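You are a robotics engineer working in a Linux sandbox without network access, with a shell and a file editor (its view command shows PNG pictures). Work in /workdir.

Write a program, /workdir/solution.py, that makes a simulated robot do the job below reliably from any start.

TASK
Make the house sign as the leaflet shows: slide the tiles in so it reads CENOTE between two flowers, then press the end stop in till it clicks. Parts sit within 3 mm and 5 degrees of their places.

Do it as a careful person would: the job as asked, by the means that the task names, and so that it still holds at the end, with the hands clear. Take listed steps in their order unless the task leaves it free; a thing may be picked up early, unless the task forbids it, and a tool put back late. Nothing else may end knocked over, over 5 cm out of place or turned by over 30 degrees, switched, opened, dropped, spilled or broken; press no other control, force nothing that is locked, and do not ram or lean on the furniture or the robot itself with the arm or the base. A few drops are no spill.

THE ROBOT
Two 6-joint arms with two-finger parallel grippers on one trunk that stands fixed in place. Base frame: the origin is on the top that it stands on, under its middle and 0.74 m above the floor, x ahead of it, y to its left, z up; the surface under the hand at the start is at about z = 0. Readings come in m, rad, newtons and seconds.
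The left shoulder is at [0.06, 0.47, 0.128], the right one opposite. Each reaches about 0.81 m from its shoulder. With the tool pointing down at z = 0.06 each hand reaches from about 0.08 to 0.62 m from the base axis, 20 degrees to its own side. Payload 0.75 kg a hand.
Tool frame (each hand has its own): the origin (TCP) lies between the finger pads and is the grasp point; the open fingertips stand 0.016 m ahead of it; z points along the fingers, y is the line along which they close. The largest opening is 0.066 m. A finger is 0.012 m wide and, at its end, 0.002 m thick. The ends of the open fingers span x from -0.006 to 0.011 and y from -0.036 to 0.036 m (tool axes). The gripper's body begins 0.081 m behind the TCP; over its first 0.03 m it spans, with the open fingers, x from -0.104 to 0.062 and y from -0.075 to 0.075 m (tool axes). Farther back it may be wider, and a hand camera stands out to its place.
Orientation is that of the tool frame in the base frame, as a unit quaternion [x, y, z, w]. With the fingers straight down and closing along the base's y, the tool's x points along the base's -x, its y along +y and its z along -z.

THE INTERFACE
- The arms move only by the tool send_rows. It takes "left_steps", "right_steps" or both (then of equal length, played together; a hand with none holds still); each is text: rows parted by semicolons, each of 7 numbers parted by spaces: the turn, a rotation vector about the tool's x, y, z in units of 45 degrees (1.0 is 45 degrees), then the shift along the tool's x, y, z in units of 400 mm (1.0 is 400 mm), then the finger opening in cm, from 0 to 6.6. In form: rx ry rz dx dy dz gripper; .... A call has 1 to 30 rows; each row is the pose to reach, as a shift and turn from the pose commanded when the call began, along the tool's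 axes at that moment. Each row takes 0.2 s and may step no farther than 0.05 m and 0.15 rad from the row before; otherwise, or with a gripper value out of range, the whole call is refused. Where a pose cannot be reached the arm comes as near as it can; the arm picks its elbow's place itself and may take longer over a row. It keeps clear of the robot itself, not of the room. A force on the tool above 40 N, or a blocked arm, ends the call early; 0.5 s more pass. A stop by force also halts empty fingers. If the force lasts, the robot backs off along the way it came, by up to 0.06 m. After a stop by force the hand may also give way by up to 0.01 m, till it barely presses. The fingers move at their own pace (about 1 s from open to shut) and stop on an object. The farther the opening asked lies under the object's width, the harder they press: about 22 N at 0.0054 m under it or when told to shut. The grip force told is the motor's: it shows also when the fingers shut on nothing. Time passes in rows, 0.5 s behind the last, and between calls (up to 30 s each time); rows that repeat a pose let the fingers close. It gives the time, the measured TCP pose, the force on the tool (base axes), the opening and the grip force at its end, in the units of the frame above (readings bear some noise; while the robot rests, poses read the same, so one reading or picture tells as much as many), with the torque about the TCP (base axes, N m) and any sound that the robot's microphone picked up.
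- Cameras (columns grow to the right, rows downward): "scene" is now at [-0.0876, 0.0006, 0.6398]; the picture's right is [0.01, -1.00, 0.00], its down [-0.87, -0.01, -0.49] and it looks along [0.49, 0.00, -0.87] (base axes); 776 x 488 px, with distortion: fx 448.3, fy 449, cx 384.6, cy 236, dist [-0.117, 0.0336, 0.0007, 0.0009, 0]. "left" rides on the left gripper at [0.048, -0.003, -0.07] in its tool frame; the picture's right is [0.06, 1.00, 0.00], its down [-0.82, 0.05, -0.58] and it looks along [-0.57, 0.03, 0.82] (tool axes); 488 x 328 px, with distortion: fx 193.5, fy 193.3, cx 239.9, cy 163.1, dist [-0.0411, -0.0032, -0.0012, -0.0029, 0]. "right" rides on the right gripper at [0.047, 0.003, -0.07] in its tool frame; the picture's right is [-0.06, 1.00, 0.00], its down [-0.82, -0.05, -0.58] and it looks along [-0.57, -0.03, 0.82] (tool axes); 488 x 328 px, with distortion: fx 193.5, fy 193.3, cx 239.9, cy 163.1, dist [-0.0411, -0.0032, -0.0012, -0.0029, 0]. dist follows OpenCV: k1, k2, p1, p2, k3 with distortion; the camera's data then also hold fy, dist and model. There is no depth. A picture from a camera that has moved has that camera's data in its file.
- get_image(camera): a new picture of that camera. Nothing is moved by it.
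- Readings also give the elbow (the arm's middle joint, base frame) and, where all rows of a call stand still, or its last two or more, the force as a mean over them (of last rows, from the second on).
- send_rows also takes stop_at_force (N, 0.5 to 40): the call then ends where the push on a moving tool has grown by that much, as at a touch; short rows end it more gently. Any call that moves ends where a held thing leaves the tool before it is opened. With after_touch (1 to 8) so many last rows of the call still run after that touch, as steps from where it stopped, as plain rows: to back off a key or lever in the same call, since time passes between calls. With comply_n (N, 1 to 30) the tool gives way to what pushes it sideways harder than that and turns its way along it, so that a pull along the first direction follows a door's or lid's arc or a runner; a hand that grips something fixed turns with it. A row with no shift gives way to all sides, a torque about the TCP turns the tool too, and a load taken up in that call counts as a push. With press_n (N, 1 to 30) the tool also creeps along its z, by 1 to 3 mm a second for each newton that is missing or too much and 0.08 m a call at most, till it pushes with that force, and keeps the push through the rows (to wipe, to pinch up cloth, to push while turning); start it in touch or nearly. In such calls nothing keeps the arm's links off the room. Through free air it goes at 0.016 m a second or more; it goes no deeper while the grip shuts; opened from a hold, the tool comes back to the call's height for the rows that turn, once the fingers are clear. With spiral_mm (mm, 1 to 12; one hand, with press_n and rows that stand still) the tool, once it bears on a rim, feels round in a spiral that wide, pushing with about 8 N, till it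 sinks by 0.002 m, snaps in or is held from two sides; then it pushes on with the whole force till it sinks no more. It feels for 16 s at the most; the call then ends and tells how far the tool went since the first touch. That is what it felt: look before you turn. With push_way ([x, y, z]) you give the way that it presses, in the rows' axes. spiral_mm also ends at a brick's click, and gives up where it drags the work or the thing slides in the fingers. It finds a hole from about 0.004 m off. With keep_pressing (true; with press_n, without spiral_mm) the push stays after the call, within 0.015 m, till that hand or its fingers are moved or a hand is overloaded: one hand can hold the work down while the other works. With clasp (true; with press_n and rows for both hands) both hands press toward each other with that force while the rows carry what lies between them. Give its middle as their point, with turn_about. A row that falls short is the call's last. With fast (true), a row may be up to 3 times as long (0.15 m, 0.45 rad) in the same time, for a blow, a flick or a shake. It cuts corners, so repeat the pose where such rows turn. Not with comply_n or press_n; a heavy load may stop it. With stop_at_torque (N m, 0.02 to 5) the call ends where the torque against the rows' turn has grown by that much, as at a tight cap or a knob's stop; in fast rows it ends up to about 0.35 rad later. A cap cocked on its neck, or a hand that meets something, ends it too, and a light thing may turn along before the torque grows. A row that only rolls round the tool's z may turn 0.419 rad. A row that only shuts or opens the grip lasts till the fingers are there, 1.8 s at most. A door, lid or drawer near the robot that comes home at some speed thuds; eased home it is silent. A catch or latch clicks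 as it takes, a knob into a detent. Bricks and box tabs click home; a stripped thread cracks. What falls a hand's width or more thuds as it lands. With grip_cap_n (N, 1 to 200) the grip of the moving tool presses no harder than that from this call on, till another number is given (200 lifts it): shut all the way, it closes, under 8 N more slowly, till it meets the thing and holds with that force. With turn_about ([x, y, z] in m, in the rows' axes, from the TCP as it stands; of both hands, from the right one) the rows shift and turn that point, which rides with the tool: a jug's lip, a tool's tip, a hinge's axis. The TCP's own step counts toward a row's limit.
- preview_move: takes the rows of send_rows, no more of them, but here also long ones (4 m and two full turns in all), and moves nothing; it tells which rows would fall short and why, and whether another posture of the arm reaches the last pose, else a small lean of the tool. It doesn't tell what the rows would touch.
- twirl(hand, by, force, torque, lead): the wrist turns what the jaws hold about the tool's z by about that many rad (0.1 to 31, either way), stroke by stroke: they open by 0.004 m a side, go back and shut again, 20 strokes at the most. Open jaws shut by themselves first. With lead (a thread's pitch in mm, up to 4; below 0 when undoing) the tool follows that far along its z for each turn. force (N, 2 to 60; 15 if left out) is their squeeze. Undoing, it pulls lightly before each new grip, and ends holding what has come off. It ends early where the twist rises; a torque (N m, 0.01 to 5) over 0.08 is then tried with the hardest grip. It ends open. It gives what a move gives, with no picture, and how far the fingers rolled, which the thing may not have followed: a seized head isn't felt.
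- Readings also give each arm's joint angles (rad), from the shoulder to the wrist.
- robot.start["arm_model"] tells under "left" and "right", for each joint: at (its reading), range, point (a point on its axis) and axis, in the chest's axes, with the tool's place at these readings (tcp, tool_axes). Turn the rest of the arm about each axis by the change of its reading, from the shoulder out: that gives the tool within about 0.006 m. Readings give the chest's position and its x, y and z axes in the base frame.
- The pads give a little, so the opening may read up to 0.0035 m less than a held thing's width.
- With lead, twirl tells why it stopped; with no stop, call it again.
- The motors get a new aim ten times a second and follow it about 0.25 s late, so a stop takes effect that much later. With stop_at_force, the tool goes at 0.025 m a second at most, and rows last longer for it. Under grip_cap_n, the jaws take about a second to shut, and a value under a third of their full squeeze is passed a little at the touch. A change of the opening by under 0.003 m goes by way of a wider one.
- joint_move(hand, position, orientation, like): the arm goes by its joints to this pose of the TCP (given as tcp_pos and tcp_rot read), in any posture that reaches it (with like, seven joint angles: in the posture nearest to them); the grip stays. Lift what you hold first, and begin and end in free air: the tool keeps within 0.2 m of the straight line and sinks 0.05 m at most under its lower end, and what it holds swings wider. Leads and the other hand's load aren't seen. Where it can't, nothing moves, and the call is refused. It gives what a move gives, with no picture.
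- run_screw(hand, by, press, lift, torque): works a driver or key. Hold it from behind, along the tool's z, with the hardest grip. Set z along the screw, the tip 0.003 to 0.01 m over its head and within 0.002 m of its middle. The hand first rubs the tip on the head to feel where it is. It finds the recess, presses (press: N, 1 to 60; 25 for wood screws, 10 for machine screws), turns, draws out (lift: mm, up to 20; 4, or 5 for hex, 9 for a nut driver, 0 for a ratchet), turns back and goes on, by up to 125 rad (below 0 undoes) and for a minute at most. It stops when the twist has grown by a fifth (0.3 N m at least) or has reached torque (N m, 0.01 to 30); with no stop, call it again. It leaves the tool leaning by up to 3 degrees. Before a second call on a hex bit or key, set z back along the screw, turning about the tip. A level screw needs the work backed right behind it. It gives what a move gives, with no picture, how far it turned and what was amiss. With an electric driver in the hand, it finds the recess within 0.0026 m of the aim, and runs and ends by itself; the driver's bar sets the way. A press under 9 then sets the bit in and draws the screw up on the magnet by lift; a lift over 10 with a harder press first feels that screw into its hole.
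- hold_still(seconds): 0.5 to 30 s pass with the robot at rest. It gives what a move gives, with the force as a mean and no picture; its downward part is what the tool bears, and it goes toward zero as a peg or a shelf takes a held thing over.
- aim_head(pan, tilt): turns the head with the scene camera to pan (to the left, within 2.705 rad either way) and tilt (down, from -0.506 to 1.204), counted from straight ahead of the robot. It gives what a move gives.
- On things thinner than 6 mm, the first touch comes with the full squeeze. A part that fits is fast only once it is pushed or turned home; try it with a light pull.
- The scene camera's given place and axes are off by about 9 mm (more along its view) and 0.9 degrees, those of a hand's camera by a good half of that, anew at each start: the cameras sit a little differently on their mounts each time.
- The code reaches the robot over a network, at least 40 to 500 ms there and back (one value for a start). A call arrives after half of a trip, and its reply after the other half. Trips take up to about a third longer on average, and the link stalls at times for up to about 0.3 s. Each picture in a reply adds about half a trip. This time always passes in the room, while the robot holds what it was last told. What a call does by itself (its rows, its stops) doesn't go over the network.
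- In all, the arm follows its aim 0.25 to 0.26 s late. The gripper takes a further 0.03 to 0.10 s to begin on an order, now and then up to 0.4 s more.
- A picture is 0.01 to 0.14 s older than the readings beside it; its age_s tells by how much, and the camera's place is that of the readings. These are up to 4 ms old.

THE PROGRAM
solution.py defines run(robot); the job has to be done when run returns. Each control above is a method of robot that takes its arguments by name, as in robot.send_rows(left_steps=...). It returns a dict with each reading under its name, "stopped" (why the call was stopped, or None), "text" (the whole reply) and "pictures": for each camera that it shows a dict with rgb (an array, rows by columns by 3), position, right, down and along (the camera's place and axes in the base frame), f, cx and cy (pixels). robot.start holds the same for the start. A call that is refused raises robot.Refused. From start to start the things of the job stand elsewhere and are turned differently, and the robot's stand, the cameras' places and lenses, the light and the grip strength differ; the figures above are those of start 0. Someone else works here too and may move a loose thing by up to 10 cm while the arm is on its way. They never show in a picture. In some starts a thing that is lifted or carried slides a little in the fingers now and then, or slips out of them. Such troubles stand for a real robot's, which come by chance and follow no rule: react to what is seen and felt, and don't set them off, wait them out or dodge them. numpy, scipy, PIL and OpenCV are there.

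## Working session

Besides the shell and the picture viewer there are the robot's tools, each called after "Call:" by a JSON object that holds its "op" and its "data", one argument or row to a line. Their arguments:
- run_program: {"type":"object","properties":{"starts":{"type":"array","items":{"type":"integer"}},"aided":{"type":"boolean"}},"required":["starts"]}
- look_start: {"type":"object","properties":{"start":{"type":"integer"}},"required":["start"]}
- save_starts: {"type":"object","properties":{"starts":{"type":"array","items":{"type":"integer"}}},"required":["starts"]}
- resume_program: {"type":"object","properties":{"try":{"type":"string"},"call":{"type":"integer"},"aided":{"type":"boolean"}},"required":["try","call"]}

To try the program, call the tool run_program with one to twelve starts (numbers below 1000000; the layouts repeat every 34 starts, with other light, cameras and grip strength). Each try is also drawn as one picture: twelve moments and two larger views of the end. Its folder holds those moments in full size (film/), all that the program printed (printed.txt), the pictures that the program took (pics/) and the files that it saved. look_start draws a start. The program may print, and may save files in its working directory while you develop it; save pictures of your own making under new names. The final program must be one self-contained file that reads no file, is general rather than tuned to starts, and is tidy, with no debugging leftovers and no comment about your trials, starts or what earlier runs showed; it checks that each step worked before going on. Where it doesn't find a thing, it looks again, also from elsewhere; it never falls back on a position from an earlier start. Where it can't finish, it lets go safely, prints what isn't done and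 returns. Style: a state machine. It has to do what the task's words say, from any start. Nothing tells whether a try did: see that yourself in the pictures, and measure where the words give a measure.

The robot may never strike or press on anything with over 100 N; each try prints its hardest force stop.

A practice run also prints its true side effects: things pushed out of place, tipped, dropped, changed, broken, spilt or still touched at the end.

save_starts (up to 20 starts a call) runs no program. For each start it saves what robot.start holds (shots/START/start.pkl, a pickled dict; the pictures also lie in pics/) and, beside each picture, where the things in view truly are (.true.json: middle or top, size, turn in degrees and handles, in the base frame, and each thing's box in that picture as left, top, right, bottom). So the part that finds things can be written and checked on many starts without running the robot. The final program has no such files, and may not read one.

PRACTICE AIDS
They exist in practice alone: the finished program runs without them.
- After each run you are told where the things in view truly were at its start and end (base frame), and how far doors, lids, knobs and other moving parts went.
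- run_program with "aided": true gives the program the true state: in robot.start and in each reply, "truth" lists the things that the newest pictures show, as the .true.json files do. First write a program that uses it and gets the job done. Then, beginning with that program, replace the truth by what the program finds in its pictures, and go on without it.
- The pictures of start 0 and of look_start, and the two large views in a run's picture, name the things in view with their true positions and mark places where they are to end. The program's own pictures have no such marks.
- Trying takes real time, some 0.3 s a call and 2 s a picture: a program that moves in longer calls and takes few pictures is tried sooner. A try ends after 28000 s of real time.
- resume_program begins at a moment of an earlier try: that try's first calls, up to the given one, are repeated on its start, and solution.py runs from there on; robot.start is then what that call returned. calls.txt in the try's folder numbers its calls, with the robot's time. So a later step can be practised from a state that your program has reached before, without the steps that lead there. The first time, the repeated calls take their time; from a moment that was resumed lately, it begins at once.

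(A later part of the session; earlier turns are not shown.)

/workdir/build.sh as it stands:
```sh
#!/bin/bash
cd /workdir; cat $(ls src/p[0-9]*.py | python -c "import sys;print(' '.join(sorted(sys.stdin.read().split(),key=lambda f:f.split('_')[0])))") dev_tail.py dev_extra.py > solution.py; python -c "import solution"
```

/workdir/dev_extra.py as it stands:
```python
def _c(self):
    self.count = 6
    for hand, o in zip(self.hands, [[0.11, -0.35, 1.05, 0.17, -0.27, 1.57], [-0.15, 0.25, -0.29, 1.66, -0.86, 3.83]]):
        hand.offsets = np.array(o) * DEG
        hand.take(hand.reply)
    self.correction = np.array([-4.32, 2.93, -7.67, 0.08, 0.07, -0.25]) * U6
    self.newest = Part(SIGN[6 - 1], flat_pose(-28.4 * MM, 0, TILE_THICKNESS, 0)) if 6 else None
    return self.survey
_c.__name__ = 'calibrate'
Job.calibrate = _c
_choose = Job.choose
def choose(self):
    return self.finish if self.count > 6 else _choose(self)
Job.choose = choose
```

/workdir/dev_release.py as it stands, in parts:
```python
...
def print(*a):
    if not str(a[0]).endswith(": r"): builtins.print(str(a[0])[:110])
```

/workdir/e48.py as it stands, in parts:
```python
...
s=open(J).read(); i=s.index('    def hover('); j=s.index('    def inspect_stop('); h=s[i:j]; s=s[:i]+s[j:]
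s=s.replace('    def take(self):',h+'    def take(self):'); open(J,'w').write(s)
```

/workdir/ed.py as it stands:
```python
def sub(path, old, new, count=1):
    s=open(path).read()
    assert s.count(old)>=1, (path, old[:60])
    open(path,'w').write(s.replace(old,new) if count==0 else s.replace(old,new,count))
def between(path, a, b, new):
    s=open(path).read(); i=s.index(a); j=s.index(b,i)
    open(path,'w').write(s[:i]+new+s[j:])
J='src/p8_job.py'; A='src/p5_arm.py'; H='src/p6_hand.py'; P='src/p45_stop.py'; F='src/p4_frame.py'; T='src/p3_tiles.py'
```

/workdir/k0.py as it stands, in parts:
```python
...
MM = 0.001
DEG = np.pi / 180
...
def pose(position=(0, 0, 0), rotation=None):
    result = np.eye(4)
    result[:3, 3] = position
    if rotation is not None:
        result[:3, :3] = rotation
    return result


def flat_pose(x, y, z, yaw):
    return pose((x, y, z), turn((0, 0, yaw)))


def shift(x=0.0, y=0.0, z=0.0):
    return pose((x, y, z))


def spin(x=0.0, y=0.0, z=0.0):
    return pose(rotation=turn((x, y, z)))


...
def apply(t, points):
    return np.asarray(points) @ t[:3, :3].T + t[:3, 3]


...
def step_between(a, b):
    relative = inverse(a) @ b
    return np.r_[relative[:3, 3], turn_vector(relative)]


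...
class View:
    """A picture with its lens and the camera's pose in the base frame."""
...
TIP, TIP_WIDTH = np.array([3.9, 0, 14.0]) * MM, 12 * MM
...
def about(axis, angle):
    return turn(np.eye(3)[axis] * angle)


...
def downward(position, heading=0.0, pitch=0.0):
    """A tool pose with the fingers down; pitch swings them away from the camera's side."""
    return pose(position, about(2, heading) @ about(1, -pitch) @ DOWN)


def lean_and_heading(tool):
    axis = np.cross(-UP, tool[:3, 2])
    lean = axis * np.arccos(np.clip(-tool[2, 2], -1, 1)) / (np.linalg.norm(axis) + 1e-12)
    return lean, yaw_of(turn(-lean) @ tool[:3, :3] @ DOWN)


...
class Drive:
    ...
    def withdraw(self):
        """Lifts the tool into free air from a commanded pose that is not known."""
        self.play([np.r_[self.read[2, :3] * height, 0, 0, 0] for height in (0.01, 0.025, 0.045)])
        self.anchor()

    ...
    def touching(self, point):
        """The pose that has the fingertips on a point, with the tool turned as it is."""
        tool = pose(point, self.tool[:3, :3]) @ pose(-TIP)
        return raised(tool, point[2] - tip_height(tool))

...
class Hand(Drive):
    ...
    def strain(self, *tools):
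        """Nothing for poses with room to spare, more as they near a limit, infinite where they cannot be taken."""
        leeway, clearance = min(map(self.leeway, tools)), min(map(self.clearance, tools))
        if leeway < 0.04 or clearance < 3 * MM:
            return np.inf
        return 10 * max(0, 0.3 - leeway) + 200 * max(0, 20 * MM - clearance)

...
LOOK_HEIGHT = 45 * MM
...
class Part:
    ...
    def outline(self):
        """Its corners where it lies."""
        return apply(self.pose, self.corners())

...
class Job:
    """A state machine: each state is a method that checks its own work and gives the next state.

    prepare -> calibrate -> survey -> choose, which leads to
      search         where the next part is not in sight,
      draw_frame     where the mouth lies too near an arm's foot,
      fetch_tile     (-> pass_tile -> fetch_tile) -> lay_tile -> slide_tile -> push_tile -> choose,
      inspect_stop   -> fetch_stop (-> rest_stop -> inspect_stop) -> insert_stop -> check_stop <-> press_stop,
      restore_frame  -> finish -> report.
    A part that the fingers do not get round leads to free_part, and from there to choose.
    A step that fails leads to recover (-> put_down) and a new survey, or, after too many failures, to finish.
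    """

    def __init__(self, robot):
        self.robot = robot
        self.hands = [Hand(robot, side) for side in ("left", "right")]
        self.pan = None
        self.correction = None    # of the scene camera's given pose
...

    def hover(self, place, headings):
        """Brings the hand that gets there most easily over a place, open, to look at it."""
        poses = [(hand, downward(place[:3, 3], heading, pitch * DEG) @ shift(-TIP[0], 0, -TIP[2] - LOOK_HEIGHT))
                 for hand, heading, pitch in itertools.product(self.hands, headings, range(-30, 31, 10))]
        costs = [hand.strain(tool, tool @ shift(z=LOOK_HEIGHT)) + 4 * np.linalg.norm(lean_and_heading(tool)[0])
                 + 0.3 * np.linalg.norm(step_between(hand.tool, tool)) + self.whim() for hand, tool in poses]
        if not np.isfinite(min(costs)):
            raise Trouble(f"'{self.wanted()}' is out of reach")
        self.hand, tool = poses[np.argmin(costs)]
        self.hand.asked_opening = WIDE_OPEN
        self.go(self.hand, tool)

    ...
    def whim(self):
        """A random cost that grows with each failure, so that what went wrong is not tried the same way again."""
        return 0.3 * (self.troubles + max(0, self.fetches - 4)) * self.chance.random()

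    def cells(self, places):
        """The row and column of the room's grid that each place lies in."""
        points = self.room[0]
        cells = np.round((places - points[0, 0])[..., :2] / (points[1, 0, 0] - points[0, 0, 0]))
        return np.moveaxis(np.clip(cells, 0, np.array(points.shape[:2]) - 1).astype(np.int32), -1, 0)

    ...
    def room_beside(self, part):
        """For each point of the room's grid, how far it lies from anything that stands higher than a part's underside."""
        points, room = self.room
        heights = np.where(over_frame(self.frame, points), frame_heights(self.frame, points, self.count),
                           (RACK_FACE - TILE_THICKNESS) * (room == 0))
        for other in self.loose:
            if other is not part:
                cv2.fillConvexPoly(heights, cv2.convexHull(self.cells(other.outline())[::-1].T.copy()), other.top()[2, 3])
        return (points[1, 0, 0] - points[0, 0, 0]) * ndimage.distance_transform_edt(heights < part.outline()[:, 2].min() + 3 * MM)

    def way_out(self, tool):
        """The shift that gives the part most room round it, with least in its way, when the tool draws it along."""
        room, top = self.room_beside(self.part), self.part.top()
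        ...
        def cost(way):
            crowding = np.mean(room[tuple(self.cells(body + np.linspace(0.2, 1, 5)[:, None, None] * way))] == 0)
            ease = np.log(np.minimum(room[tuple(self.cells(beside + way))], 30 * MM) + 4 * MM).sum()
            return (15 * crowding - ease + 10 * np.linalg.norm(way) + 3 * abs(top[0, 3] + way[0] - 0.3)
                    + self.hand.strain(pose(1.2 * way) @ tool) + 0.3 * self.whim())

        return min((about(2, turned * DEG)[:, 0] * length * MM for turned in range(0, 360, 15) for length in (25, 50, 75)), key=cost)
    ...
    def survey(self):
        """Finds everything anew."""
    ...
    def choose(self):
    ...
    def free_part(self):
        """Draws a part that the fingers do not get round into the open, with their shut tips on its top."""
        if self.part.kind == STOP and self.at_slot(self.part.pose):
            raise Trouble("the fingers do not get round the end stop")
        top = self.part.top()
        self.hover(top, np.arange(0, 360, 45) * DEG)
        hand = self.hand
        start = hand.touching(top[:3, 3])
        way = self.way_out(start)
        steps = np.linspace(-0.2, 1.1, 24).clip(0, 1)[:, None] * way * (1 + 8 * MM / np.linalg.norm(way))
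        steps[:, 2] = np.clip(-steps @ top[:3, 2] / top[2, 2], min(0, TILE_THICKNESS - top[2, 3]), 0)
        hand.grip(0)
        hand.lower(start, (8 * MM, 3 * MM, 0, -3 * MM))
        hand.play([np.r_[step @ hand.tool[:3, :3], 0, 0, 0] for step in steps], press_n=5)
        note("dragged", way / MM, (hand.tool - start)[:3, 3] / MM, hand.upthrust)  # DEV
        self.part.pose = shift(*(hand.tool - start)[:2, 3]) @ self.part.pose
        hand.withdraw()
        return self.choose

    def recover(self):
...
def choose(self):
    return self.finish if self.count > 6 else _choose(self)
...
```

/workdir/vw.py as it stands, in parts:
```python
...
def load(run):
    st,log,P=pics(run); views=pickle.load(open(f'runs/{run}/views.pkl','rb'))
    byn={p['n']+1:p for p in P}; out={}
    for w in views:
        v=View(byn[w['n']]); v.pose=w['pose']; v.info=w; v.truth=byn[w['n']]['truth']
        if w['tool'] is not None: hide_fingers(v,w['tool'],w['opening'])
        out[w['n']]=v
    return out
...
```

View /workdir/runs/032_start112/film.png

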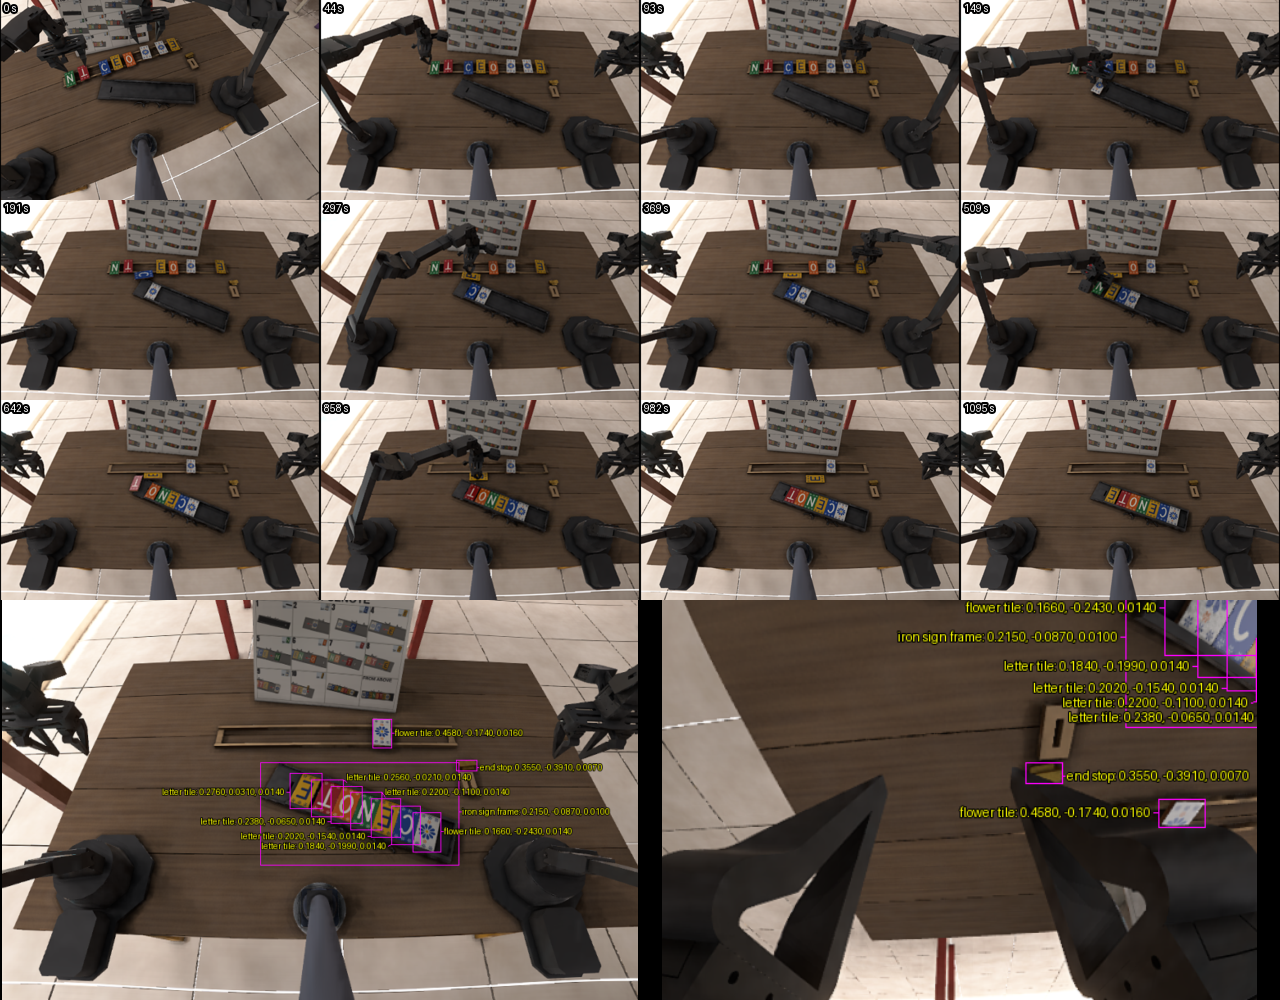

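```bash
cd /workdir && cat > t51.py <<'EOF'
import pickle,numpy as np,sys,cv2,time
np.set_printoptions(precision=2,suppress=True,linewidth=200)
import k0 as s
from k0 import *
s.note=lambda *a:None
run='032_start112'; n=19
start,log=pickle.load(open(f'runs/{run}/log.pkl','rb')); v=next(v for v in pickle.load(open(f'runs/{run}/views.pkl','rb')) if v['n']>=n and v['side']=='scene')
class R: pass
r=R(); r.start=start; j=s.Job(r); j.count=6; j.frame=v['frame']
view=s.View(list(log[v['n']-1][2]['pictures'].values())[0]); view.pose=v['pose']; j.overview=lambda pan=0: view
j.park=lambda h:None; j.survey()
p=[p for p in j.loose if p.kind=='E'][0]; j.part=p; j.hand=j.hands[0]
ims=[]
for place in (p.pose, flat_pose(0.393,0.002,0.004,0), flat_pose(0.393,-0.03,0.004,0)):
    p.pose=place
    room,top=j.room_beside(p),p.top()
    corners = 0.85 * p.outline() + 0.15 * top[:3, 3]
    body = (corners[:, None] + corners).reshape(-1, 3) / 2
    beside = np.array([apply(top @ spin(z=quarter * np.pi / 2), (28 * MM, 0, 0)) for quarter in range(4)])
    rows=[]
    for t in range(0,360,15):
        for L in (25,50,75):
            way=about(2,t*DEG)[:,0]*L*MM
            cr=np.mean(room[tuple(j.cells(body + np.linspace(0.2, 1, 5)[:, None, None] * way))] == 0)
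            rr=room[tuple(j.cells(beside + way))]
            ease = np.log(np.minimum(rr, 30 * MM) + 4 * MM).sum()
            rows.append((15*cr-ease+10*L*MM+3*abs(top[0,3]+way[0]-.3),t,L,cr,ease,rr*1000))
    rows.sort(key=lambda r:r[0]); print(place[:3,3])
    for r_ in rows[:6]: print('  %.2f t %d L %d crowd %.2f ease %.2f'%r_[:5],r_[5])
    im=cv2.cvtColor((np.clip(room/0.03,0,1)*200+40*(room>0)).astype(np.uint8),cv2.COLOR_GRAY2BGR); im=cv2.resize(im,None,fx=5,fy=5,interpolation=0)
    cv2.polylines(im,[cv2.convexHull(5*j.cells(p.outline())[::-1].T.copy())+2],True,(0,200,255))
    ims.append(im[::-1,::-1][200:550,450:1000])
cv2.imwrite('v/m.png',np.hstack(ims))
EOF
python3 t51.py
```

```text
[0.4  0.03 0.02]
  15.43 t 255 L 75 crowd 0.01 ease -14.26 [24.   26.83 17.89 52.  ]
  15.83 t 255 L 50 crowd 0.00 ease -15.04 [16.   24.33 11.31 44.  ]
  15.91 t 270 L 50 crowd 0.00 ease -15.12 [ 4.  32.  25.3 32. ]
  15.94 t 255 L 25 crowd 0.00 ease -15.37 [12.   28.28  8.   36.  ]
  16.01 t 270 L 75 crowd 0.00 ease -14.97 [ 4.   32.   35.78 32.  ]
  16.13 t 270 L 25 crowd 0.00 ease -15.59 [ 4.   32.   14.42 32.  ]
[0.39 0.   0.  ]
  37.54 t 180 L 25 crowd 1.00 ease -22.09 [0. 0. 0. 0.]
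  37.54 t 165 L 25 crowd 1.00 ease -22.09 [0. 0. 0. 0.]
  37.54 t 195 L 25 crowd 1.00 ease -22.09 [0. 0. 0. 0.]
  37.55 t 150 L 25 crowd 1.00 ease -22.09 [0. 0. 0. 0.]
  37.55 t 210 L 25 crowd 1.00 ease -22.09 [0. 0. 0. 0.]
  37.56 t 135 L 25 crowd 1.00 ease -22.09 [0. 0. 0. 0.]
[ 0.39 -0.03  0.  ]
  37.54 t 180 L 25 crowd 1.00 ease -22.09 [0. 0. 0. 0.]
  37.54 t 165 L 25 crowd 1.00 ease -22.09 [0. 0. 0. 0.]
  37.54 t 195 L 25 crowd 1.00 ease -22.09 [0. 0. 0. 0.]
  37.55 t 150 L 25 crowd 1.00 ease -22.09 [0. 0. 0. 0.]
  37.55 t 210 L 25 crowd 1.00 ease -22.09 [0. 0. 0. 0.]
  37.56 t 135 L 25 crowd 1.00 ease -22.09 [0. 0. 0. 0.]
```

View /workdir/v/m.png

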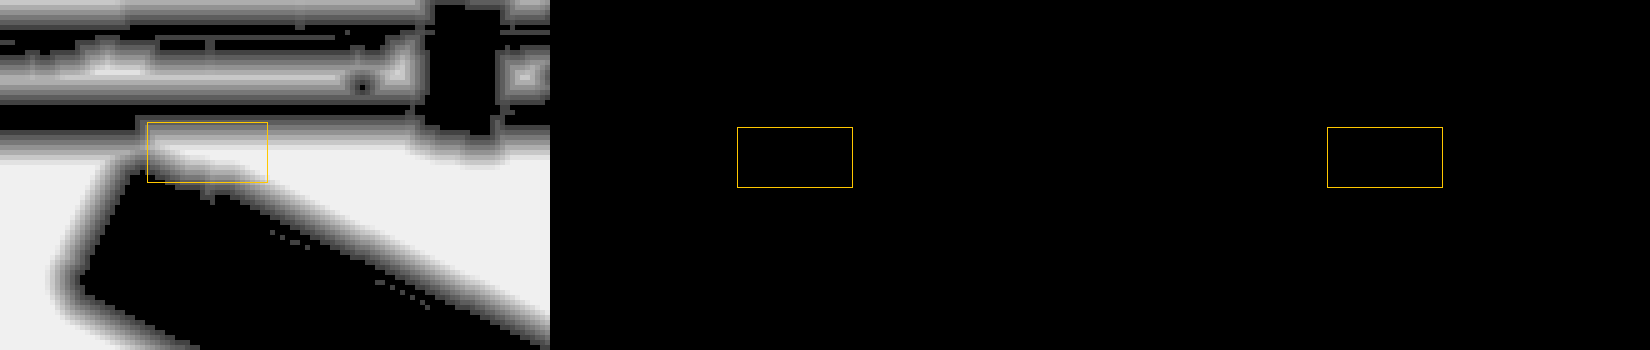

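```bash
cd /workdir && cat > e50.py <<'EOF'
from ed import *
sub(J, '''        return (points[1, 0, 0] - points[0, 0, 0]) * ndimage.distance_transform_edt(heights < part.outline()[:, 2].min() + 3 * MM)

    def way_out(self, tool):
        """The shift that gives the part most room round it, with least in its way, when the tool draws it along."""''',
'''        underside = max(0, part.outline()[:, 2].min())
        return (points[1, 0, 0] - points[0, 0, 0]) * ndimage.distance_transform_edt(heights < underside + 3 * MM)

    def way_out(self):
        """The shift that gives the part most room round it, with least in its way."""''')
sub(J, '''            return (15 * crowding - ease + 10 * np.linalg.norm(way) + 3 * abs(top[0, 3] + way[0] - 0.3)
                    + self.hand.strain(pose(1.2 * way) @ tool) + 0.3 * self.whim())
''', '''            strain = min(hand.strain(downward(top[:3, 3] + 1.2 * way, quarter * np.pi / 2) @ pose(-TIP))
                         for hand in self.hands for quarter in range(4))
            return (15 * crowding - ease + 10 * np.linalg.norm(way) + 3 * abs(top[0, 3] + way[0] - 0.3)
                    + min(strain, 3) / 2 + 0.3 * self.whim())
''')
sub(J, '''    def hover(self, place, headings):
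        """Brings the hand that gets there most easily over a place, open, to look at it."""''',
'''    def hover(self, place, headings, way=(0, 0, 0)):
        """Brings the hand that most easily gets to a place, and from there on by a way, over that place, open."""''')
sub(J, '''        costs = [hand.strain(tool, tool @ shift(z=LOOK_HEIGHT)) + 4 * np.linalg.norm(lean_and_heading(tool)[0])
                 + 0.3''', '''        costs = [hand.strain(tool, tool @ shift(z=LOOK_HEIGHT), pose(way) @ tool @ shift(z=LOOK_HEIGHT))
                 + 4 * np.linalg.norm(lean_and_heading(tool)[0]) + 0.3''')
sub(J, '''        top = self.part.top()
        self.hover(top, np.arange(0, 360, 45) * DEG)
        hand = self.hand
        start = hand.touching(top[:3, 3])
        way = self.way_out(start)
''', '''        top, way = self.part.top(), self.way_out()
        self.hover(top, np.arange(0, 360, 45) * DEG, way)
        hand = self.hand
        start = hand.touching(top[:3, 3])
''')
sub(J, '''        self.part.pose = shift(*(hand.tool - start)[:2, 3]) @ self.part.pose
        hand.withdraw()
        return self.choose
''', '''        self.part.pose = shift(*(hand.tool - start)[:2, 3]) @ self.part.pose
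        hand.withdraw()
        return self.survey
''')
sub(J, "A part that the fingers do not get round leads to free_part, and from there to choose.", "A part that the fingers do not get round leads to free_part and a new survey.")
EOF
python3 e50.py && sed -i 's/way=j.way_out(.*/way=j.way_out()/' t50.py && ./build.sh && cp solution.py k0.py && grep -n "def hover" -A14 k0.py && python3 t50.py 031_start112:128:2 031_start112:540:6 031_start118:86:1 028_start52071:149:3 && cat src/p5_arm.py
```

```text
1385:    def hover(self, place, headings, way=(0, 0, 0)):
1386-        """Brings the hand that most easily gets to a place, and from there on by a way, over that place, open."""
1387-        poses = [(hand, downward(place[:3, 3], heading, pitch * DEG) @ shift(-TIP[0], 0, -TIP[2] - LOOK_HEIGHT))
1388-                 for hand, heading, pitch in itertools.product(self.hands, headings, range(-30, 31, 10))]
1389-        costs = [hand.strain(tool, tool @ shift(z=LOOK_HEIGHT), pose(way) @ tool @ shift(z=LOOK_HEIGHT))
1390-                 + 4 * np.linalg.norm(lean_and_heading(tool)[0]) + 0.3 * np.linalg.norm(step_between(hand.tool, tool)) + self.whim() for hand, tool in poses]
1391-        if not np.isfinite(min(costs)):
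1392-            raise Trouble(f"'{self.wanted()}' is out of reach")
1393-        self.hand, tool = poses[np.argmin(costs)]
1394-        self.hand.asked_opening = WIDE_OPEN
1395-        self.go(self.hand, tool)
1396-
1397-    def take(self):
1398-        """Comes down on the part with the planned hold and grips it, unless something is in the fingers' way."""
1399-        hand, width, goal = self.hand, self.part.width(self.hold), self.part.pose @ inverse(self.hold)
E [ 460.63 -334.36   18.23] way [-25.   0.   0.] 0.1s
* [ 463.9  -171.31   15.34] way [-64.95 -37.5    0.  ] 0.1s
O [448.64 -73.94  18.68] way [-25.   0.   0.] 0.1s
E [391.64  43.97  15.46] way [ -0. -25.   0.] 0.1s
T [459.38 171.22  17.25] way [72.44 19.41  0.  ] 0.1s
N [445.84 241.7   20.7 ] way [-21.65  12.5    0.  ] 0.1s
end stop [ 362.16 -388.84    7.  ] way [ 21.65 -12.5    0.  ] 0.1s
* [ 463.72 -171.3    15.55] way [-64.95  37.5    0.  ] 0.1s
E [393.53  -8.09   9.91] way [-19.41 -72.44   0.  ] 0.1s
end stop [ 361.93 -388.74    6.98] way [ -0. -50.   0.] 0.1s
N [304.7  256.46   9.21] way [-6.47 24.15  0.  ] 0.1s
T [396.7  131.43  19.21] way [-25.   0.   0.] 0.1s
E [403.08 -70.42  18.94] way [-17.68  17.68   0.  ] 0.1s
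O [ 398.95 -137.54   19.36] way [-24.15  -6.47   0.  ] 0.1s
* [ 398.27 -227.07   17.63] way [-25.   0.   0.] 0.1s
C [ 153.7  -291.21   20.49] way [ 53.03 -53.03   0.  ] 0.1s
E [ 400.27 -387.91   13.47] way [ -0. -75.   0.] 0.1s
end stop [ 286.61 -333.94   19.01] way [12.5  21.65  0.  ] 0.1s
T [355.89 207.53  17.73] way [-19.41  72.44   0.  ] 0.1s
N [216.91 222.51  25.2 ] way [35.36 35.36  0.  ] 0.1s
E [352.16  38.82  16.2 ] way [-53.03  53.03   0.  ] 0.1s
O [355.99 -57.1   20.38] way [-24.15   6.47   0.  ] 0.1s
* [ 358.57 -131.23   18.27] way [-21.65 -12.5    0.  ] 0.1s
end stop [ 321.64 -362.57    6.99] way [-21.65 -12.5    0.  ] 0.1s


# ---------------------------------------------------------------- one arm

DOWN = np.diag([-1.0, 1.0, -1.0])
WIDE_OPEN = 66 * MM


class Trouble(Exception):
    """A step did not work out."""


class Blocked(Trouble):
    """Something is in the tool's way."""


def about(axis, angle):
    return turn(np.eye(3)[axis] * angle)


def read_pose(reply, side):
    return pose(reply[side + "_tcp_pos"], Rotation.from_quat(reply[side + "_tcp_rot"]).as_matrix())


def downward(position, heading=0.0, pitch=0.0):
    """A tool pose with the fingers down; pitch swings them away from the camera's side."""
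    return pose(position, about(2, heading) @ about(1, -pitch) @ DOWN)


def lean_and_heading(tool):
    axis = np.cross(-UP, tool[:3, 2])
    lean = axis * np.arccos(np.clip(-tool[2, 2], -1, 1)) / (np.linalg.norm(axis) + 1e-12)
    return lean, yaw_of(turn(-lean) @ tool[:3, :3] @ DOWN)


def tip_height(tool):
    """The height of the fingertips' lowest corner."""
    return apply(tool, TIP)[2] - abs(tool[2, 0]) * TIP_WIDTH / 2


def raised(tool, by):
    return shift(z=by) @ tool


class Linkage:
    """The arm's geometry: waist, shoulder, elbow, forearm roll, wrist pitch and wrist roll."""

    def __init__(self, start, side):
        model = start["arm_model"][side]
        shoulder, elbow, wrist = np.array(model["point"])[[1, 3, 5]]
        self.shoulder = shoulder + start["chest position"]
        self.upper, self.fore = np.linalg.norm(elbow - shoulder), np.linalg.norm(wrist - elbow)
        self.hand = np.linalg.norm(model["tcp"] - wrist)
        moving = [0, 1, 3, 4, 5, 6]
        self.low, self.high = np.array(model["range"])[moving].T
        bent = self.angles(read_pose(start, side))[1] - start[side + "_joint angles"][1]
        self.low[1:5] = self.low[1] + bent, 0.2, -1.9, 0.2
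        self.high[1:4] = self.high[1] + bent, self.high[2] - bent, 1.9

    def tool(self, q):
        upper, fore = about(2, q[0]) @ about(1, q[1]), about(2, q[0]) @ about(1, q[1] + q[2])
        hand = fore @ about(2, q[3]) @ about(1, q[4]) @ about(2, q[5])
        return pose(self.shoulder + self.upper * upper[:, 2] + self.fore * fore[:, 2] + self.hand * hand[:, 2], hand)

    def angles(self, tool):
        x, y, z = wrist = tool[:3, 3] - self.hand * tool[:3, 2] - self.shoulder
        bend = np.arccos(np.clip((wrist @ wrist - self.upper ** 2 - self.fore ** 2) / (2 * self.upper * self.fore), -1, 1))
        lean = np.arctan2(np.hypot(x, y), z) - np.arctan2(self.fore * np.sin(bend), self.upper + self.fore * np.cos(bend))
        waist = np.arctan2(y, x)
        rest = (about(2, waist) @ about(1, lean + bend)).T @ tool[:3, :3]
        return np.array([waist, lean, bend, np.arctan2(rest[1, 2], rest[0, 2]), np.arccos(np.clip(rest[2, 2], -1, 1)),
                         np.arctan2(rest[2, 1], -rest[2, 0])])

    def leeway(self, q):
        return min((q - self.low).min(), (self.high - q).min())

    def sag(self, q):
        """How far the arm's weight turns each soft joint past its command."""
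        roll, wrist = (100 * (self.tool(q - 0.01 * np.eye(6)[joint]) - self.tool(q))[2, 3] for joint in (3, 4))
        fore = self.fore * np.sin(q[1] + q[2])
        reach = self.upper * np.sin(q[1]) + fore
        return np.array([0, 54.5 * reach + 14 * wrist, 22 * fore + 9 * wrist, 38 * roll, 18 * wrist, 0]) / 1000


class Drive:
    """Moves the tool along true paths, leading each joint by what its friction takes."""

    def __init__(self, robot, side):
        self.robot, self.side = robot, side
        self.links = Linkage(robot.start, side)
        self.offsets = np.zeros(6)
        self.aim = None
        self.asked_opening = WIDE_OPEN
        self.heard_click = False
        self.take(robot.start)

    def take(self, reply):
        self.reply = reply
        self.read = read_pose(reply, self.side)
        self.q = self.links.angles(self.read)
        self.tool = self.links.tool(self.q + self.offsets)
        self.opening = reply[self.side + "_finger_gap"]
        self.upthrust = reply[self.side + "_force"][2]
        self.heard_click |= any(sound in str(reply.get("heard")) for sound in ("click", "snap"))

    def joints_for(self, tool):
        return self.links.angles(tool) - self.offsets

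    def leeway(self, tool):
        q = self.joints_for(tool)
        return min(self.links.leeway(q), self.links.leeway(q + self.offsets))

    def band(self, q):
        """The leads of command over reading between which each joint stays still."""
        sag = self.links.sag(q)
        middle = np.array([0, 2.4, 0.4, 0, -0.6, 0.1]) / 1000 - sag
        play = np.array([2.7, 5.2, 3.4, 2.2, 3.0, 3.2]) / 1000 + 0.58 * np.abs(sag)
        return np.array([middle - play, middle + play])

    def anchor(self):
        """Commands the present pose outright, so that later rows start from a known command."""
        aim = self.links.tool(self.q + self.band(self.q).mean(0))
        self.take(self.robot.joint_move(hand=self.side, position=aim[:3, 3].tolist(), like=self.reply[self.side + "_joint angles"],
                                        orientation=Rotation.from_matrix(aim[:3, :3]).as_quat().tolist()))
        self.aim = aim

    def play(self, steps, **options):
        """Sends rows (shift, turn) from the commanded pose, which is unknown until the caller sets it again."""
        text = ";".join(" ".join(f"{v:.6f}" for v in (*step[3:] / (45 * DEG), *step[:3] / 0.4, 100 * self.asked_opening))
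                        for step in steps)
        self.aim = None
        self.take(self.robot.send_rows(**{self.side + "_steps": text}, **options))

    def withdraw(self):
        """Lifts the tool into free air from a commanded pose that is not known."""
        self.play([np.r_[self.read[2, :3] * height, 0, 0, 0] for height in (0.01, 0.025, 0.045)])
        self.anchor()

    def send(self, aims):
        """Plays commanded poses as rows, with more rows where a step is too long."""
        rows, last = [], self.aim
        for aim in aims:
            step = step_between(last, aim)
            count = int(max(np.linalg.norm(step[:3]) / 0.049, np.linalg.norm(step[3:]) / 0.147)) + 1
            rows += [nudged(last, step * k / count) for k in range(1, count)] + [aim]
            last = aim
        while rows:
            steps = [step_between(self.aim, row) for row in rows[:30]]
            steps = steps[:next((k for k, step in enumerate(steps) if np.linalg.norm(step[3:]) > 2.95), None)]
            self.play(steps)
            if self.reply["stopped"]:
                raise Blocked(self.reply["stopped"])
            if "out of reach" in self.reply["text"]:
                raise Trouble(f"the {self.side} arm fell short of its goal")
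            self.aim, rows = rows[len(steps) - 1], rows[len(steps):]

    def follow(self, tools):
        """Runs through true poses, one a row, and ends with no pull on any joint."""
        path = [self.q] + [self.joints_for(tool) for tool in tools]
        ways, still = [np.zeros(6)], path[0].copy()
        for q in path[1:]:
            moved = np.abs(q - still) > 0.0008
            ways.append(np.where(moved, np.sign(q - still), ways[-1]))
            still[moved] = q[moved]
        commands = []
        for q, way in zip(path + path[-1:] * 2, [ways[1], *ways[1:], ways[-1], 0]):
            low, high = self.band(q)
            commands.append(self.links.tool(q + (low + high + way * (high - low)) / 2))
        self.send(commands)

    def line(self, start, goal, speed=1.0, ending=0.08):
        """Poses along a straight way, turning the way round that the wrist allows, and slow at both ends."""
        (lean, heading), (end_lean, end_heading) = lean_and_heading(start), lean_and_heading(goal)
        joints = self.joints_for(goal) - self.joints_for(start)
        swing = joints[0] - joints[5] + wrapped(end_heading - heading - joints[0] + joints[5])
        way = goal[:3, 3] - start[:3, 3]
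        size = max(np.linalg.norm(way) / 0.04, np.hypot(swing, np.linalg.norm(end_lean - lean)) / 0.125) / speed + 1e-6
        for count in range(1, 400):
            pace = np.minimum(1, np.minimum(0.5 * np.arange(1, count + 1), ending * 2.5 ** np.arange(count)[::-1]))
            if pace.sum() >= size:
                break
        return [pose(start[:3, 3] + f * way, turn(lean + f * (end_lean - lean)) @ about(2, heading + f * swing) @ DOWN)
                for f in np.cumsum(pace) / pace.sum()]

    def route(self, goals, speed=1.0):
        tools = [self.tool]
        for number, goal in enumerate(goals, 1):
            tools += self.line(tools[-1], goal, speed, 0.08 if number == len(goals) else 0.4)
        return tools[1:]

    def move(self, *goals, speed=1.0):
        tools = self.route(goals, speed)
        if min(map(self.leeway, tools)) < min(0, self.leeway(self.tool)) - 0.04:
            raise Trouble(f"the {self.side} arm cannot reach that far")
        self.follow(tools)

    def settle(self, goal, level=0.6 * MM, height=1.2 * MM, tries=3):
        """Corrects until the fingertips are this near their place, aiming higher while friction keeps them low."""
        low = lead = 0
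        for _ in range(tries):
            miss = apply(goal, TIP) - apply(self.tool, TIP)
            if np.linalg.norm(miss[:2]) < level and abs(miss[2]) < height:
                return
            lead = lead + 0.7 * miss[2] if low and miss[2] > height else 0
            low = miss[2] > height
            self.move(raised(goal, lead))

    def approach(self, goal):
        """Goes to a pose along the fingers, by stages, as long as they keep to their way."""
        def miss():
            return apply(inverse(goal) @ self.tool, TIP) - TIP

        for short in np.array([25, 16, 9, 4, -0.5]) * MM:
            for _ in range(2):
                self.move(goal @ shift(z=-short))
                note("stage", int(short / MM), (miss() + (0, 0, short)) / MM, self.upthrust)  # DEV
                if np.hypot(np.linalg.norm(miss()[:2]), min(0, miss()[2] + short)) < 4.5 * MM:
                    break
            else:
                raise Blocked("the fingers meet something")
        for _ in range(3):
            note("grasp miss", miss() / MM, self.upthrust)  # DEV
            if abs(miss()[2]) < 1.2 * MM:
                break
            self.move(goal @ shift(z=1 * MM if miss()[2] < 0 else 0))

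    def touching(self, point):
        """The pose that has the fingertips on a point, with the tool turned as it is."""
        tool = pose(point, self.tool[:3, :3]) @ pose(-TIP)
        return raised(tool, point[2] - tip_height(tool))

    def lower(self, goal, heights):
        """Comes down on a pose by stages, till the tool bears on something."""
        for height in heights:
            self.move(raised(goal, height), speed=0.5)
            if self.upthrust > 6 or self.tool[2, 3] > goal[2, 3] + height + 3 * MM:
                return

    def grip(self, opening):
        """Takes any push off the tool, then opens or shuts the fingers."""
        if self.aim is None:
            self.asked_opening = opening
            return self.play([np.zeros(6)])
        rest = self.links.tool(self.q + self.band(self.q).mean(0))
        if np.linalg.norm(step_between(self.aim, rest)[:3]) > 1.5 * MM:
            self.send([rest])
        self.asked_opening = opening
        self.send([self.aim])
```

```bash
cd /workdir && cat > e51.py <<'EOF'
from ed import *
sub(J, '''        costs = [hand.strain(tool, tool @ shift(z=LOOK_HEIGHT), pose(way) @ tool @ shift(z=LOOK_HEIGHT))
                 + 4 * np.linalg.norm(lean_and_heading(tool)[0]) + 0.3 * np.linalg.norm(step_between(hand.tool, tool)) + self.whim() for hand, tool in poses]
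''', '''        costs = [hand.strain(tool, tool @ shift(z=LOOK_HEIGHT), pose(way) @ tool @ shift(z=LOOK_HEIGHT))
                 + 4 * np.linalg.norm(lean_and_heading(tool)[0]) + 0.3 * np.linalg.norm(step_between(hand.tool, tool))
                 + self.whim() for hand, tool in poses]
''')
EOF
python3 e51.py; cat dev_release.py; cat dev_tail.py; cat mkres.py; cat ksim.py; ls runs | tail -30
```

```text
_done, _armed = set(), [False]
_carry = Job.carry
def carry(self, place):
    if self.count not in _done:
        _done.add(self.count); _armed[0] = True
    try:
        _carry(self, place)
    finally:
        _armed[0] = False
Job.carry = carry
_follow2 = Drive.follow
def follow(self, tools):
    if not _armed[0]:
        return _follow2(self, tools)
    _armed[0] = False
    rng = np.random.default_rng([int(1e5 * abs(_R.start['left_tcp_pos'][0])), int(1e5 * abs(_R.start['right_tcp_pos'][1])), _J.count])
    path = [self.tool] + tools
    spots = [(k, nudged(path[k], f * step_between(path[k], path[k + 1]))) for k in range(1, len(tools)) for f in (0.1, 0.3, 0.5, 0.7, 0.9)]
    w = np.array([(np.linalg.norm(step_between(path[k], path[k + 1])[:3]) + 0.005) * (3 if over_frame(_J.frame, (t @ _J.hold)[:3, 3], 0.04) else 1) for k, t in spots])
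    k, t = spots[rng.choice(len(spots), p=w / w.sum())]
    _follow2(self, path[1:k + 1] + [t])
    note("release", _J.part.kind, step_between(_J.frame, self.tool @ _J.hold) / U6)
    self.grip(WIDE_OPEN)
    raise Trouble("r")
Drive.follow = follow
import builtins
def print(*a):
    if not str(a[0]).endswith(": r"): builtins.print(str(a[0])[:110])


import pickle, time, traceback
np.set_printoptions(precision=2, suppress=True, linewidth=200)
U6 = np.array([MM] * 3 + [DEG] * 3)
_notes = []
def note(*a):
    _notes.append('[%d] ' % len(_R.log) + ' '.join('%.2f' % x if isinstance(x, float) else str(x) for x in a))
class Logged:
    def __init__(s, robot):
        s._r = robot; s.start = robot.start; s.Refused = robot.Refused; s.log = []; s.last = {}
    def __getattr__(s, name):
        f = getattr(s._r, name)
        def call(**k):
            r = f(**k)
            if name == 'get_image': r['state'] = s.last
            else:
                s.last = {**s.last, **{a: b for a, b in r.items() if a not in ('pictures', 'text', 'truth')}}
                odd = [l for l in r['text'].split('\n') if not l.startswith(('left_', 'right_', 'time_s', 'chest', 'head pan', 'left joints', 'right joints'))]
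            s.log.append((name, k, r))
            if name != 'get_image' and odd: note('TEXT', r['stopped'], odd)
            return r
        return call
_views = []
def _keep(cls, name):
    f = getattr(cls, name)
    def g(self, *a, **k):
        v = f(self, *a, **k)
        _views.append(dict(n=len(_R.log), pose=v.pose.copy(), side=getattr(self, 'side', 'scene'), tool=getattr(self, 'tool', None), opening=getattr(self, 'opening', None),
                           frame=_J.frame, hold=_J.hold, kind=_J.part and _J.part.kind, part=_J.part and _J.part.pose))
        return v
    setattr(cls, name, g)
_keep(Hand, 'look'); _keep(Job, 'overview')
def run(robot):
    global _R, _J
    _R = Logged(robot); _J = Job(_R)
    try:
        _J.run()
    except Exception:
        note(traceback.format_exc()); print(traceback.format_exc()[-500:])
    finally:
        open('notes.txt', 'w').write('\n'.join(_notes) + '\n')
        pickle.dump((_R.start, _R.log), open('log.pkl', 'wb')); pickle.dump(_views, open('views.pkl', 'wb')); pickle.dump(_moves, open('moves.pkl', 'wb'))
_moves = []
_follow = Drive.follow
def _f(self, tools):
    q0, learned, free = self.q.copy(), np.zeros((2, 6)), True
    _follow(self, tools)
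    _moves.append(dict(n=len(_R.log), side=self.side, q0=q0, path=np.array([self.joints_for(t) for t in tools]), q=self.q.copy(), free=free, learned=learned, band=self.band(self.q), opening=self.opening))
Drive.follow = _f
"""python3 mkres.py RUN count [x_mm]: dev_extra.py that skips the calibration, for a resumed try"""
import sys,re
run,count=sys.argv[1],int(sys.argv[2]); x=float(sys.argv[3]) if len(sys.argv)>3 else -31
l=next(l for l in open(f'runs/{run}/notes.txt') if '] offsets' in l)
a=[[float(v) for v in m.replace(',',' ').split()] for m in re.findall(r'\[([-\d.,e\s]+)\]',l)[1:]]
open('dev_extra.py','w').write(f'''def _c(self):
    self.count = {count}
    for hand, o in zip(self.hands, {a[:2]}):
        hand.offsets = np.array(o) * DEG
        hand.take(hand.reply)
    self.correction = np.array({a[2]}) * U6
    self.newest = Part(SIGN[{count} - 1], flat_pose({x} * MM, 0, TILE_THICKNESS, 0)) if {count} else None
    return self.survey
_c.__name__ = 'calibrate'
Job.calibrate = _c
''')
"""kinematic run of the stop's route: python3 ksim.py module first count [attitude]"""
import os; os.environ['OMP_NUM_THREADS']=os.environ['OPENBLAS_NUM_THREADS']='1'
import pickle, sys, time, numpy as np, importlib.util
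from multiprocessing import Pool
sp=importlib.util.spec_from_file_location('s',sys.argv[1]); s=importlib.util.module_from_spec(sp); sys.modules['s']=s; sp.loader.exec_module(s)
MM,DEG=s.MM,s.DEG
np.set_printoptions(precision=2,suppress=True,linewidth=200)
W=pickle.load(open('worlds.pkl','rb'))
class Robot: pass
class Sim: pass
S=Sim()
def note(*a):
    if a[0]=='plan stop': S.plans.append((round(float(a[1]),1),a[2][0],a[3],int(round(a[4])),tuple(int(v) for v in a[6][:3])))
s.note=note
def setq(h,tool):
    h.tool=tool; h.q=h.joints_for(tool); h.read=h.links.tool(h.q); h.opening=h.asked_opening; h.upthrust=0
def follow(h,tools):
    for t in tools:
        S.leeway=min(S.leeway,h.leeway(t)); S.clear=min(S.clear,h.clearance(t))
        if h.guard_margin(t)<-1*MM: raise s.Trouble('guard')
        S.low=min(S.low,s.apply(t,s.HAND_POINTS[s.HAND_POINTS[:,2]<-0.05])[:,2].min())
    S.rows+=len(tools); setq(h,tools[-1])
s.Drive.follow=follow
def grip(h,o): h.asked_opening=o; h.opening=o
s.Drive.grip=grip
s.Drive.withdraw=lambda h: follow(h,[s.raised(h.tool,0.045)])
def play(h,steps,**o): follow(h,[s.nudged(h.tool,st) for st in steps])
s.Drive.play=play
s.Hand.look=lambda h: None
s.brassiness=lambda v: None
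s.find_stop=lambda v,f,a: S.job.part.pose
s.fit_stop=lambda v,b,g,sp: (g,1.0,1.0)
s.refined_frame=lambda v,f: f
s.Job.look_past_part=lambda j: None
s.Job.spot_frame=lambda j,v,l=None: j.frame
s.Job.has_grip=lambda j: True
def case(n):
    rng=np.random.default_rng(n); w=W[n%34]; r=Robot(); r.start=w['start']
    j=S.job=s.Job(r); j.frame,j.room,j.count=w['frame'],w['room'],8
    for h,o in zip(j.hands,w['offsets']): h.offsets=o; h.leaflet=w['leaflet']; setq(h,h.home); h.aim=h.home
    for _ in range(1000):
        a=rng.uniform(0,2*np.pi); d=rng.uniform(0.0,0.1); p=w['stop'][:2,3]+d*np.array([np.cos(a),np.sin(a)])
        if j.room_at(np.array([[*p,0]]))[0]>0.022: break
    att={'l':s.LYING,'s':s.STANDING,'u':s.UPSIDE_DOWN,'e':s.ON_END}[sys.argv[4] if len(sys.argv)>4 else 'l']
    stop=s.flat_pose(*p,0,rng.uniform(0,2*np.pi))@att
    j.loose=[s.Part(s.STOP,stop)]
    S.plans,S.leeway,S.clear,S.low,S.rows=[],9,9,9,0
    state,t0,res=j.inspect_stop,time.time(),'ok'
    try:
        while state!=j.check_stop:
            name=state.__name__; state=state()
        j.hover(j.frame@s.shift(z=12*MM),s.yaw_of(j.frame)+np.array([90,-90])*DEG); j.finish()
    except s.Trouble as e: res=f'{name}: {e}'
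    return n,res,(p/MM).round(),S.plans,S.leeway,S.clear,S.low,time.time()-t0
if __name__=='__main__':
    R=Pool(2).map(case,range(int(sys.argv[2]),int(sys.argv[2])+int(sys.argv[3])),1)
    for n,res,p,plans,lee,cl,low,t in R:
        if res!='ok' or plans[0][0]>20 or cl<0 or len(plans)>4: print(n,res,p,plans[:5],'lee %.2f clear %.0f'%(lee,cl/MM))
    ok=[r for r in R if r[1]=='ok']
    print('ok',len(ok),'of',len(R),'cost',np.percentile([r[3][0][0] for r in ok],[10,50,90,100]),'legs',np.bincount([len(r[3]) for r in ok]),
          'leeway',np.percentile([r[4] for r in ok],[0,10,50]),'clear',np.percentile([r[5]/MM for r in ok],[0,10,50]),'low',np.percentile([r[6]/MM for r in ok],[0,10,50]),'time',np.mean([r[7] for r in R]))
024_start31651
024_start32672
024_start33693
025_start20420
025_start32672
026_start32672
027_start32672
028_start47987
028_start49008
028_start50029
028_start51050
028_start52071
028_start53092
028_start54113
028_start55134
028_start56155
028_start57176
028_start58197
028_start59218
029_start52071
030_start52071
031_start100
031_start103
031_start106
031_start109
031_start112
031_start115
031_start118
031_start121
032_start112
```

```bash
cd /workdir && : > dev_extra.py && ./build.sh && cp solution.py k0.py && python3 ksim.py k0.py 0 68 l 2>&1 | tail -8; cp dev_release.py dev_extra.py && ./build.sh
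```

```text
  File "/workdir/ksim.py", line 56, in <module>
    R=Pool(2).map(case,range(int(sys.argv[2]),int(sys.argv[2])+int(sys.argv[3])),1)
    return self._map_async(func, iterable, mapstar, chunksize).get()
           ~~~~~~~~~~~~~~~~~~~~~~~~~~~~~~~~~~~~~~~~~~~~~~~~~~~~~~~^^
    raise self._value
AttributeError: 'Robot' object has no attribute 'aim_head'
```

```bash
cd /workdir && sed -i 's/^s.Job.has_grip=lambda j: True/s.Job.has_grip=lambda j: True\ns.Job.survey=lambda j: j.choose/' ksim.py && python3 ksim.py k0.py 0 68 l 2>&1 | tail -8
```

```text
ok 68 of 68 cost [ 8.  12.  12.3 16.1] legs [ 0  0 32 34  2] leeway [0.05 0.24 0.35] clear [11.09 19.26 39.67] low [ 3.04 15.87 15.87] time 4.723200966330135
```

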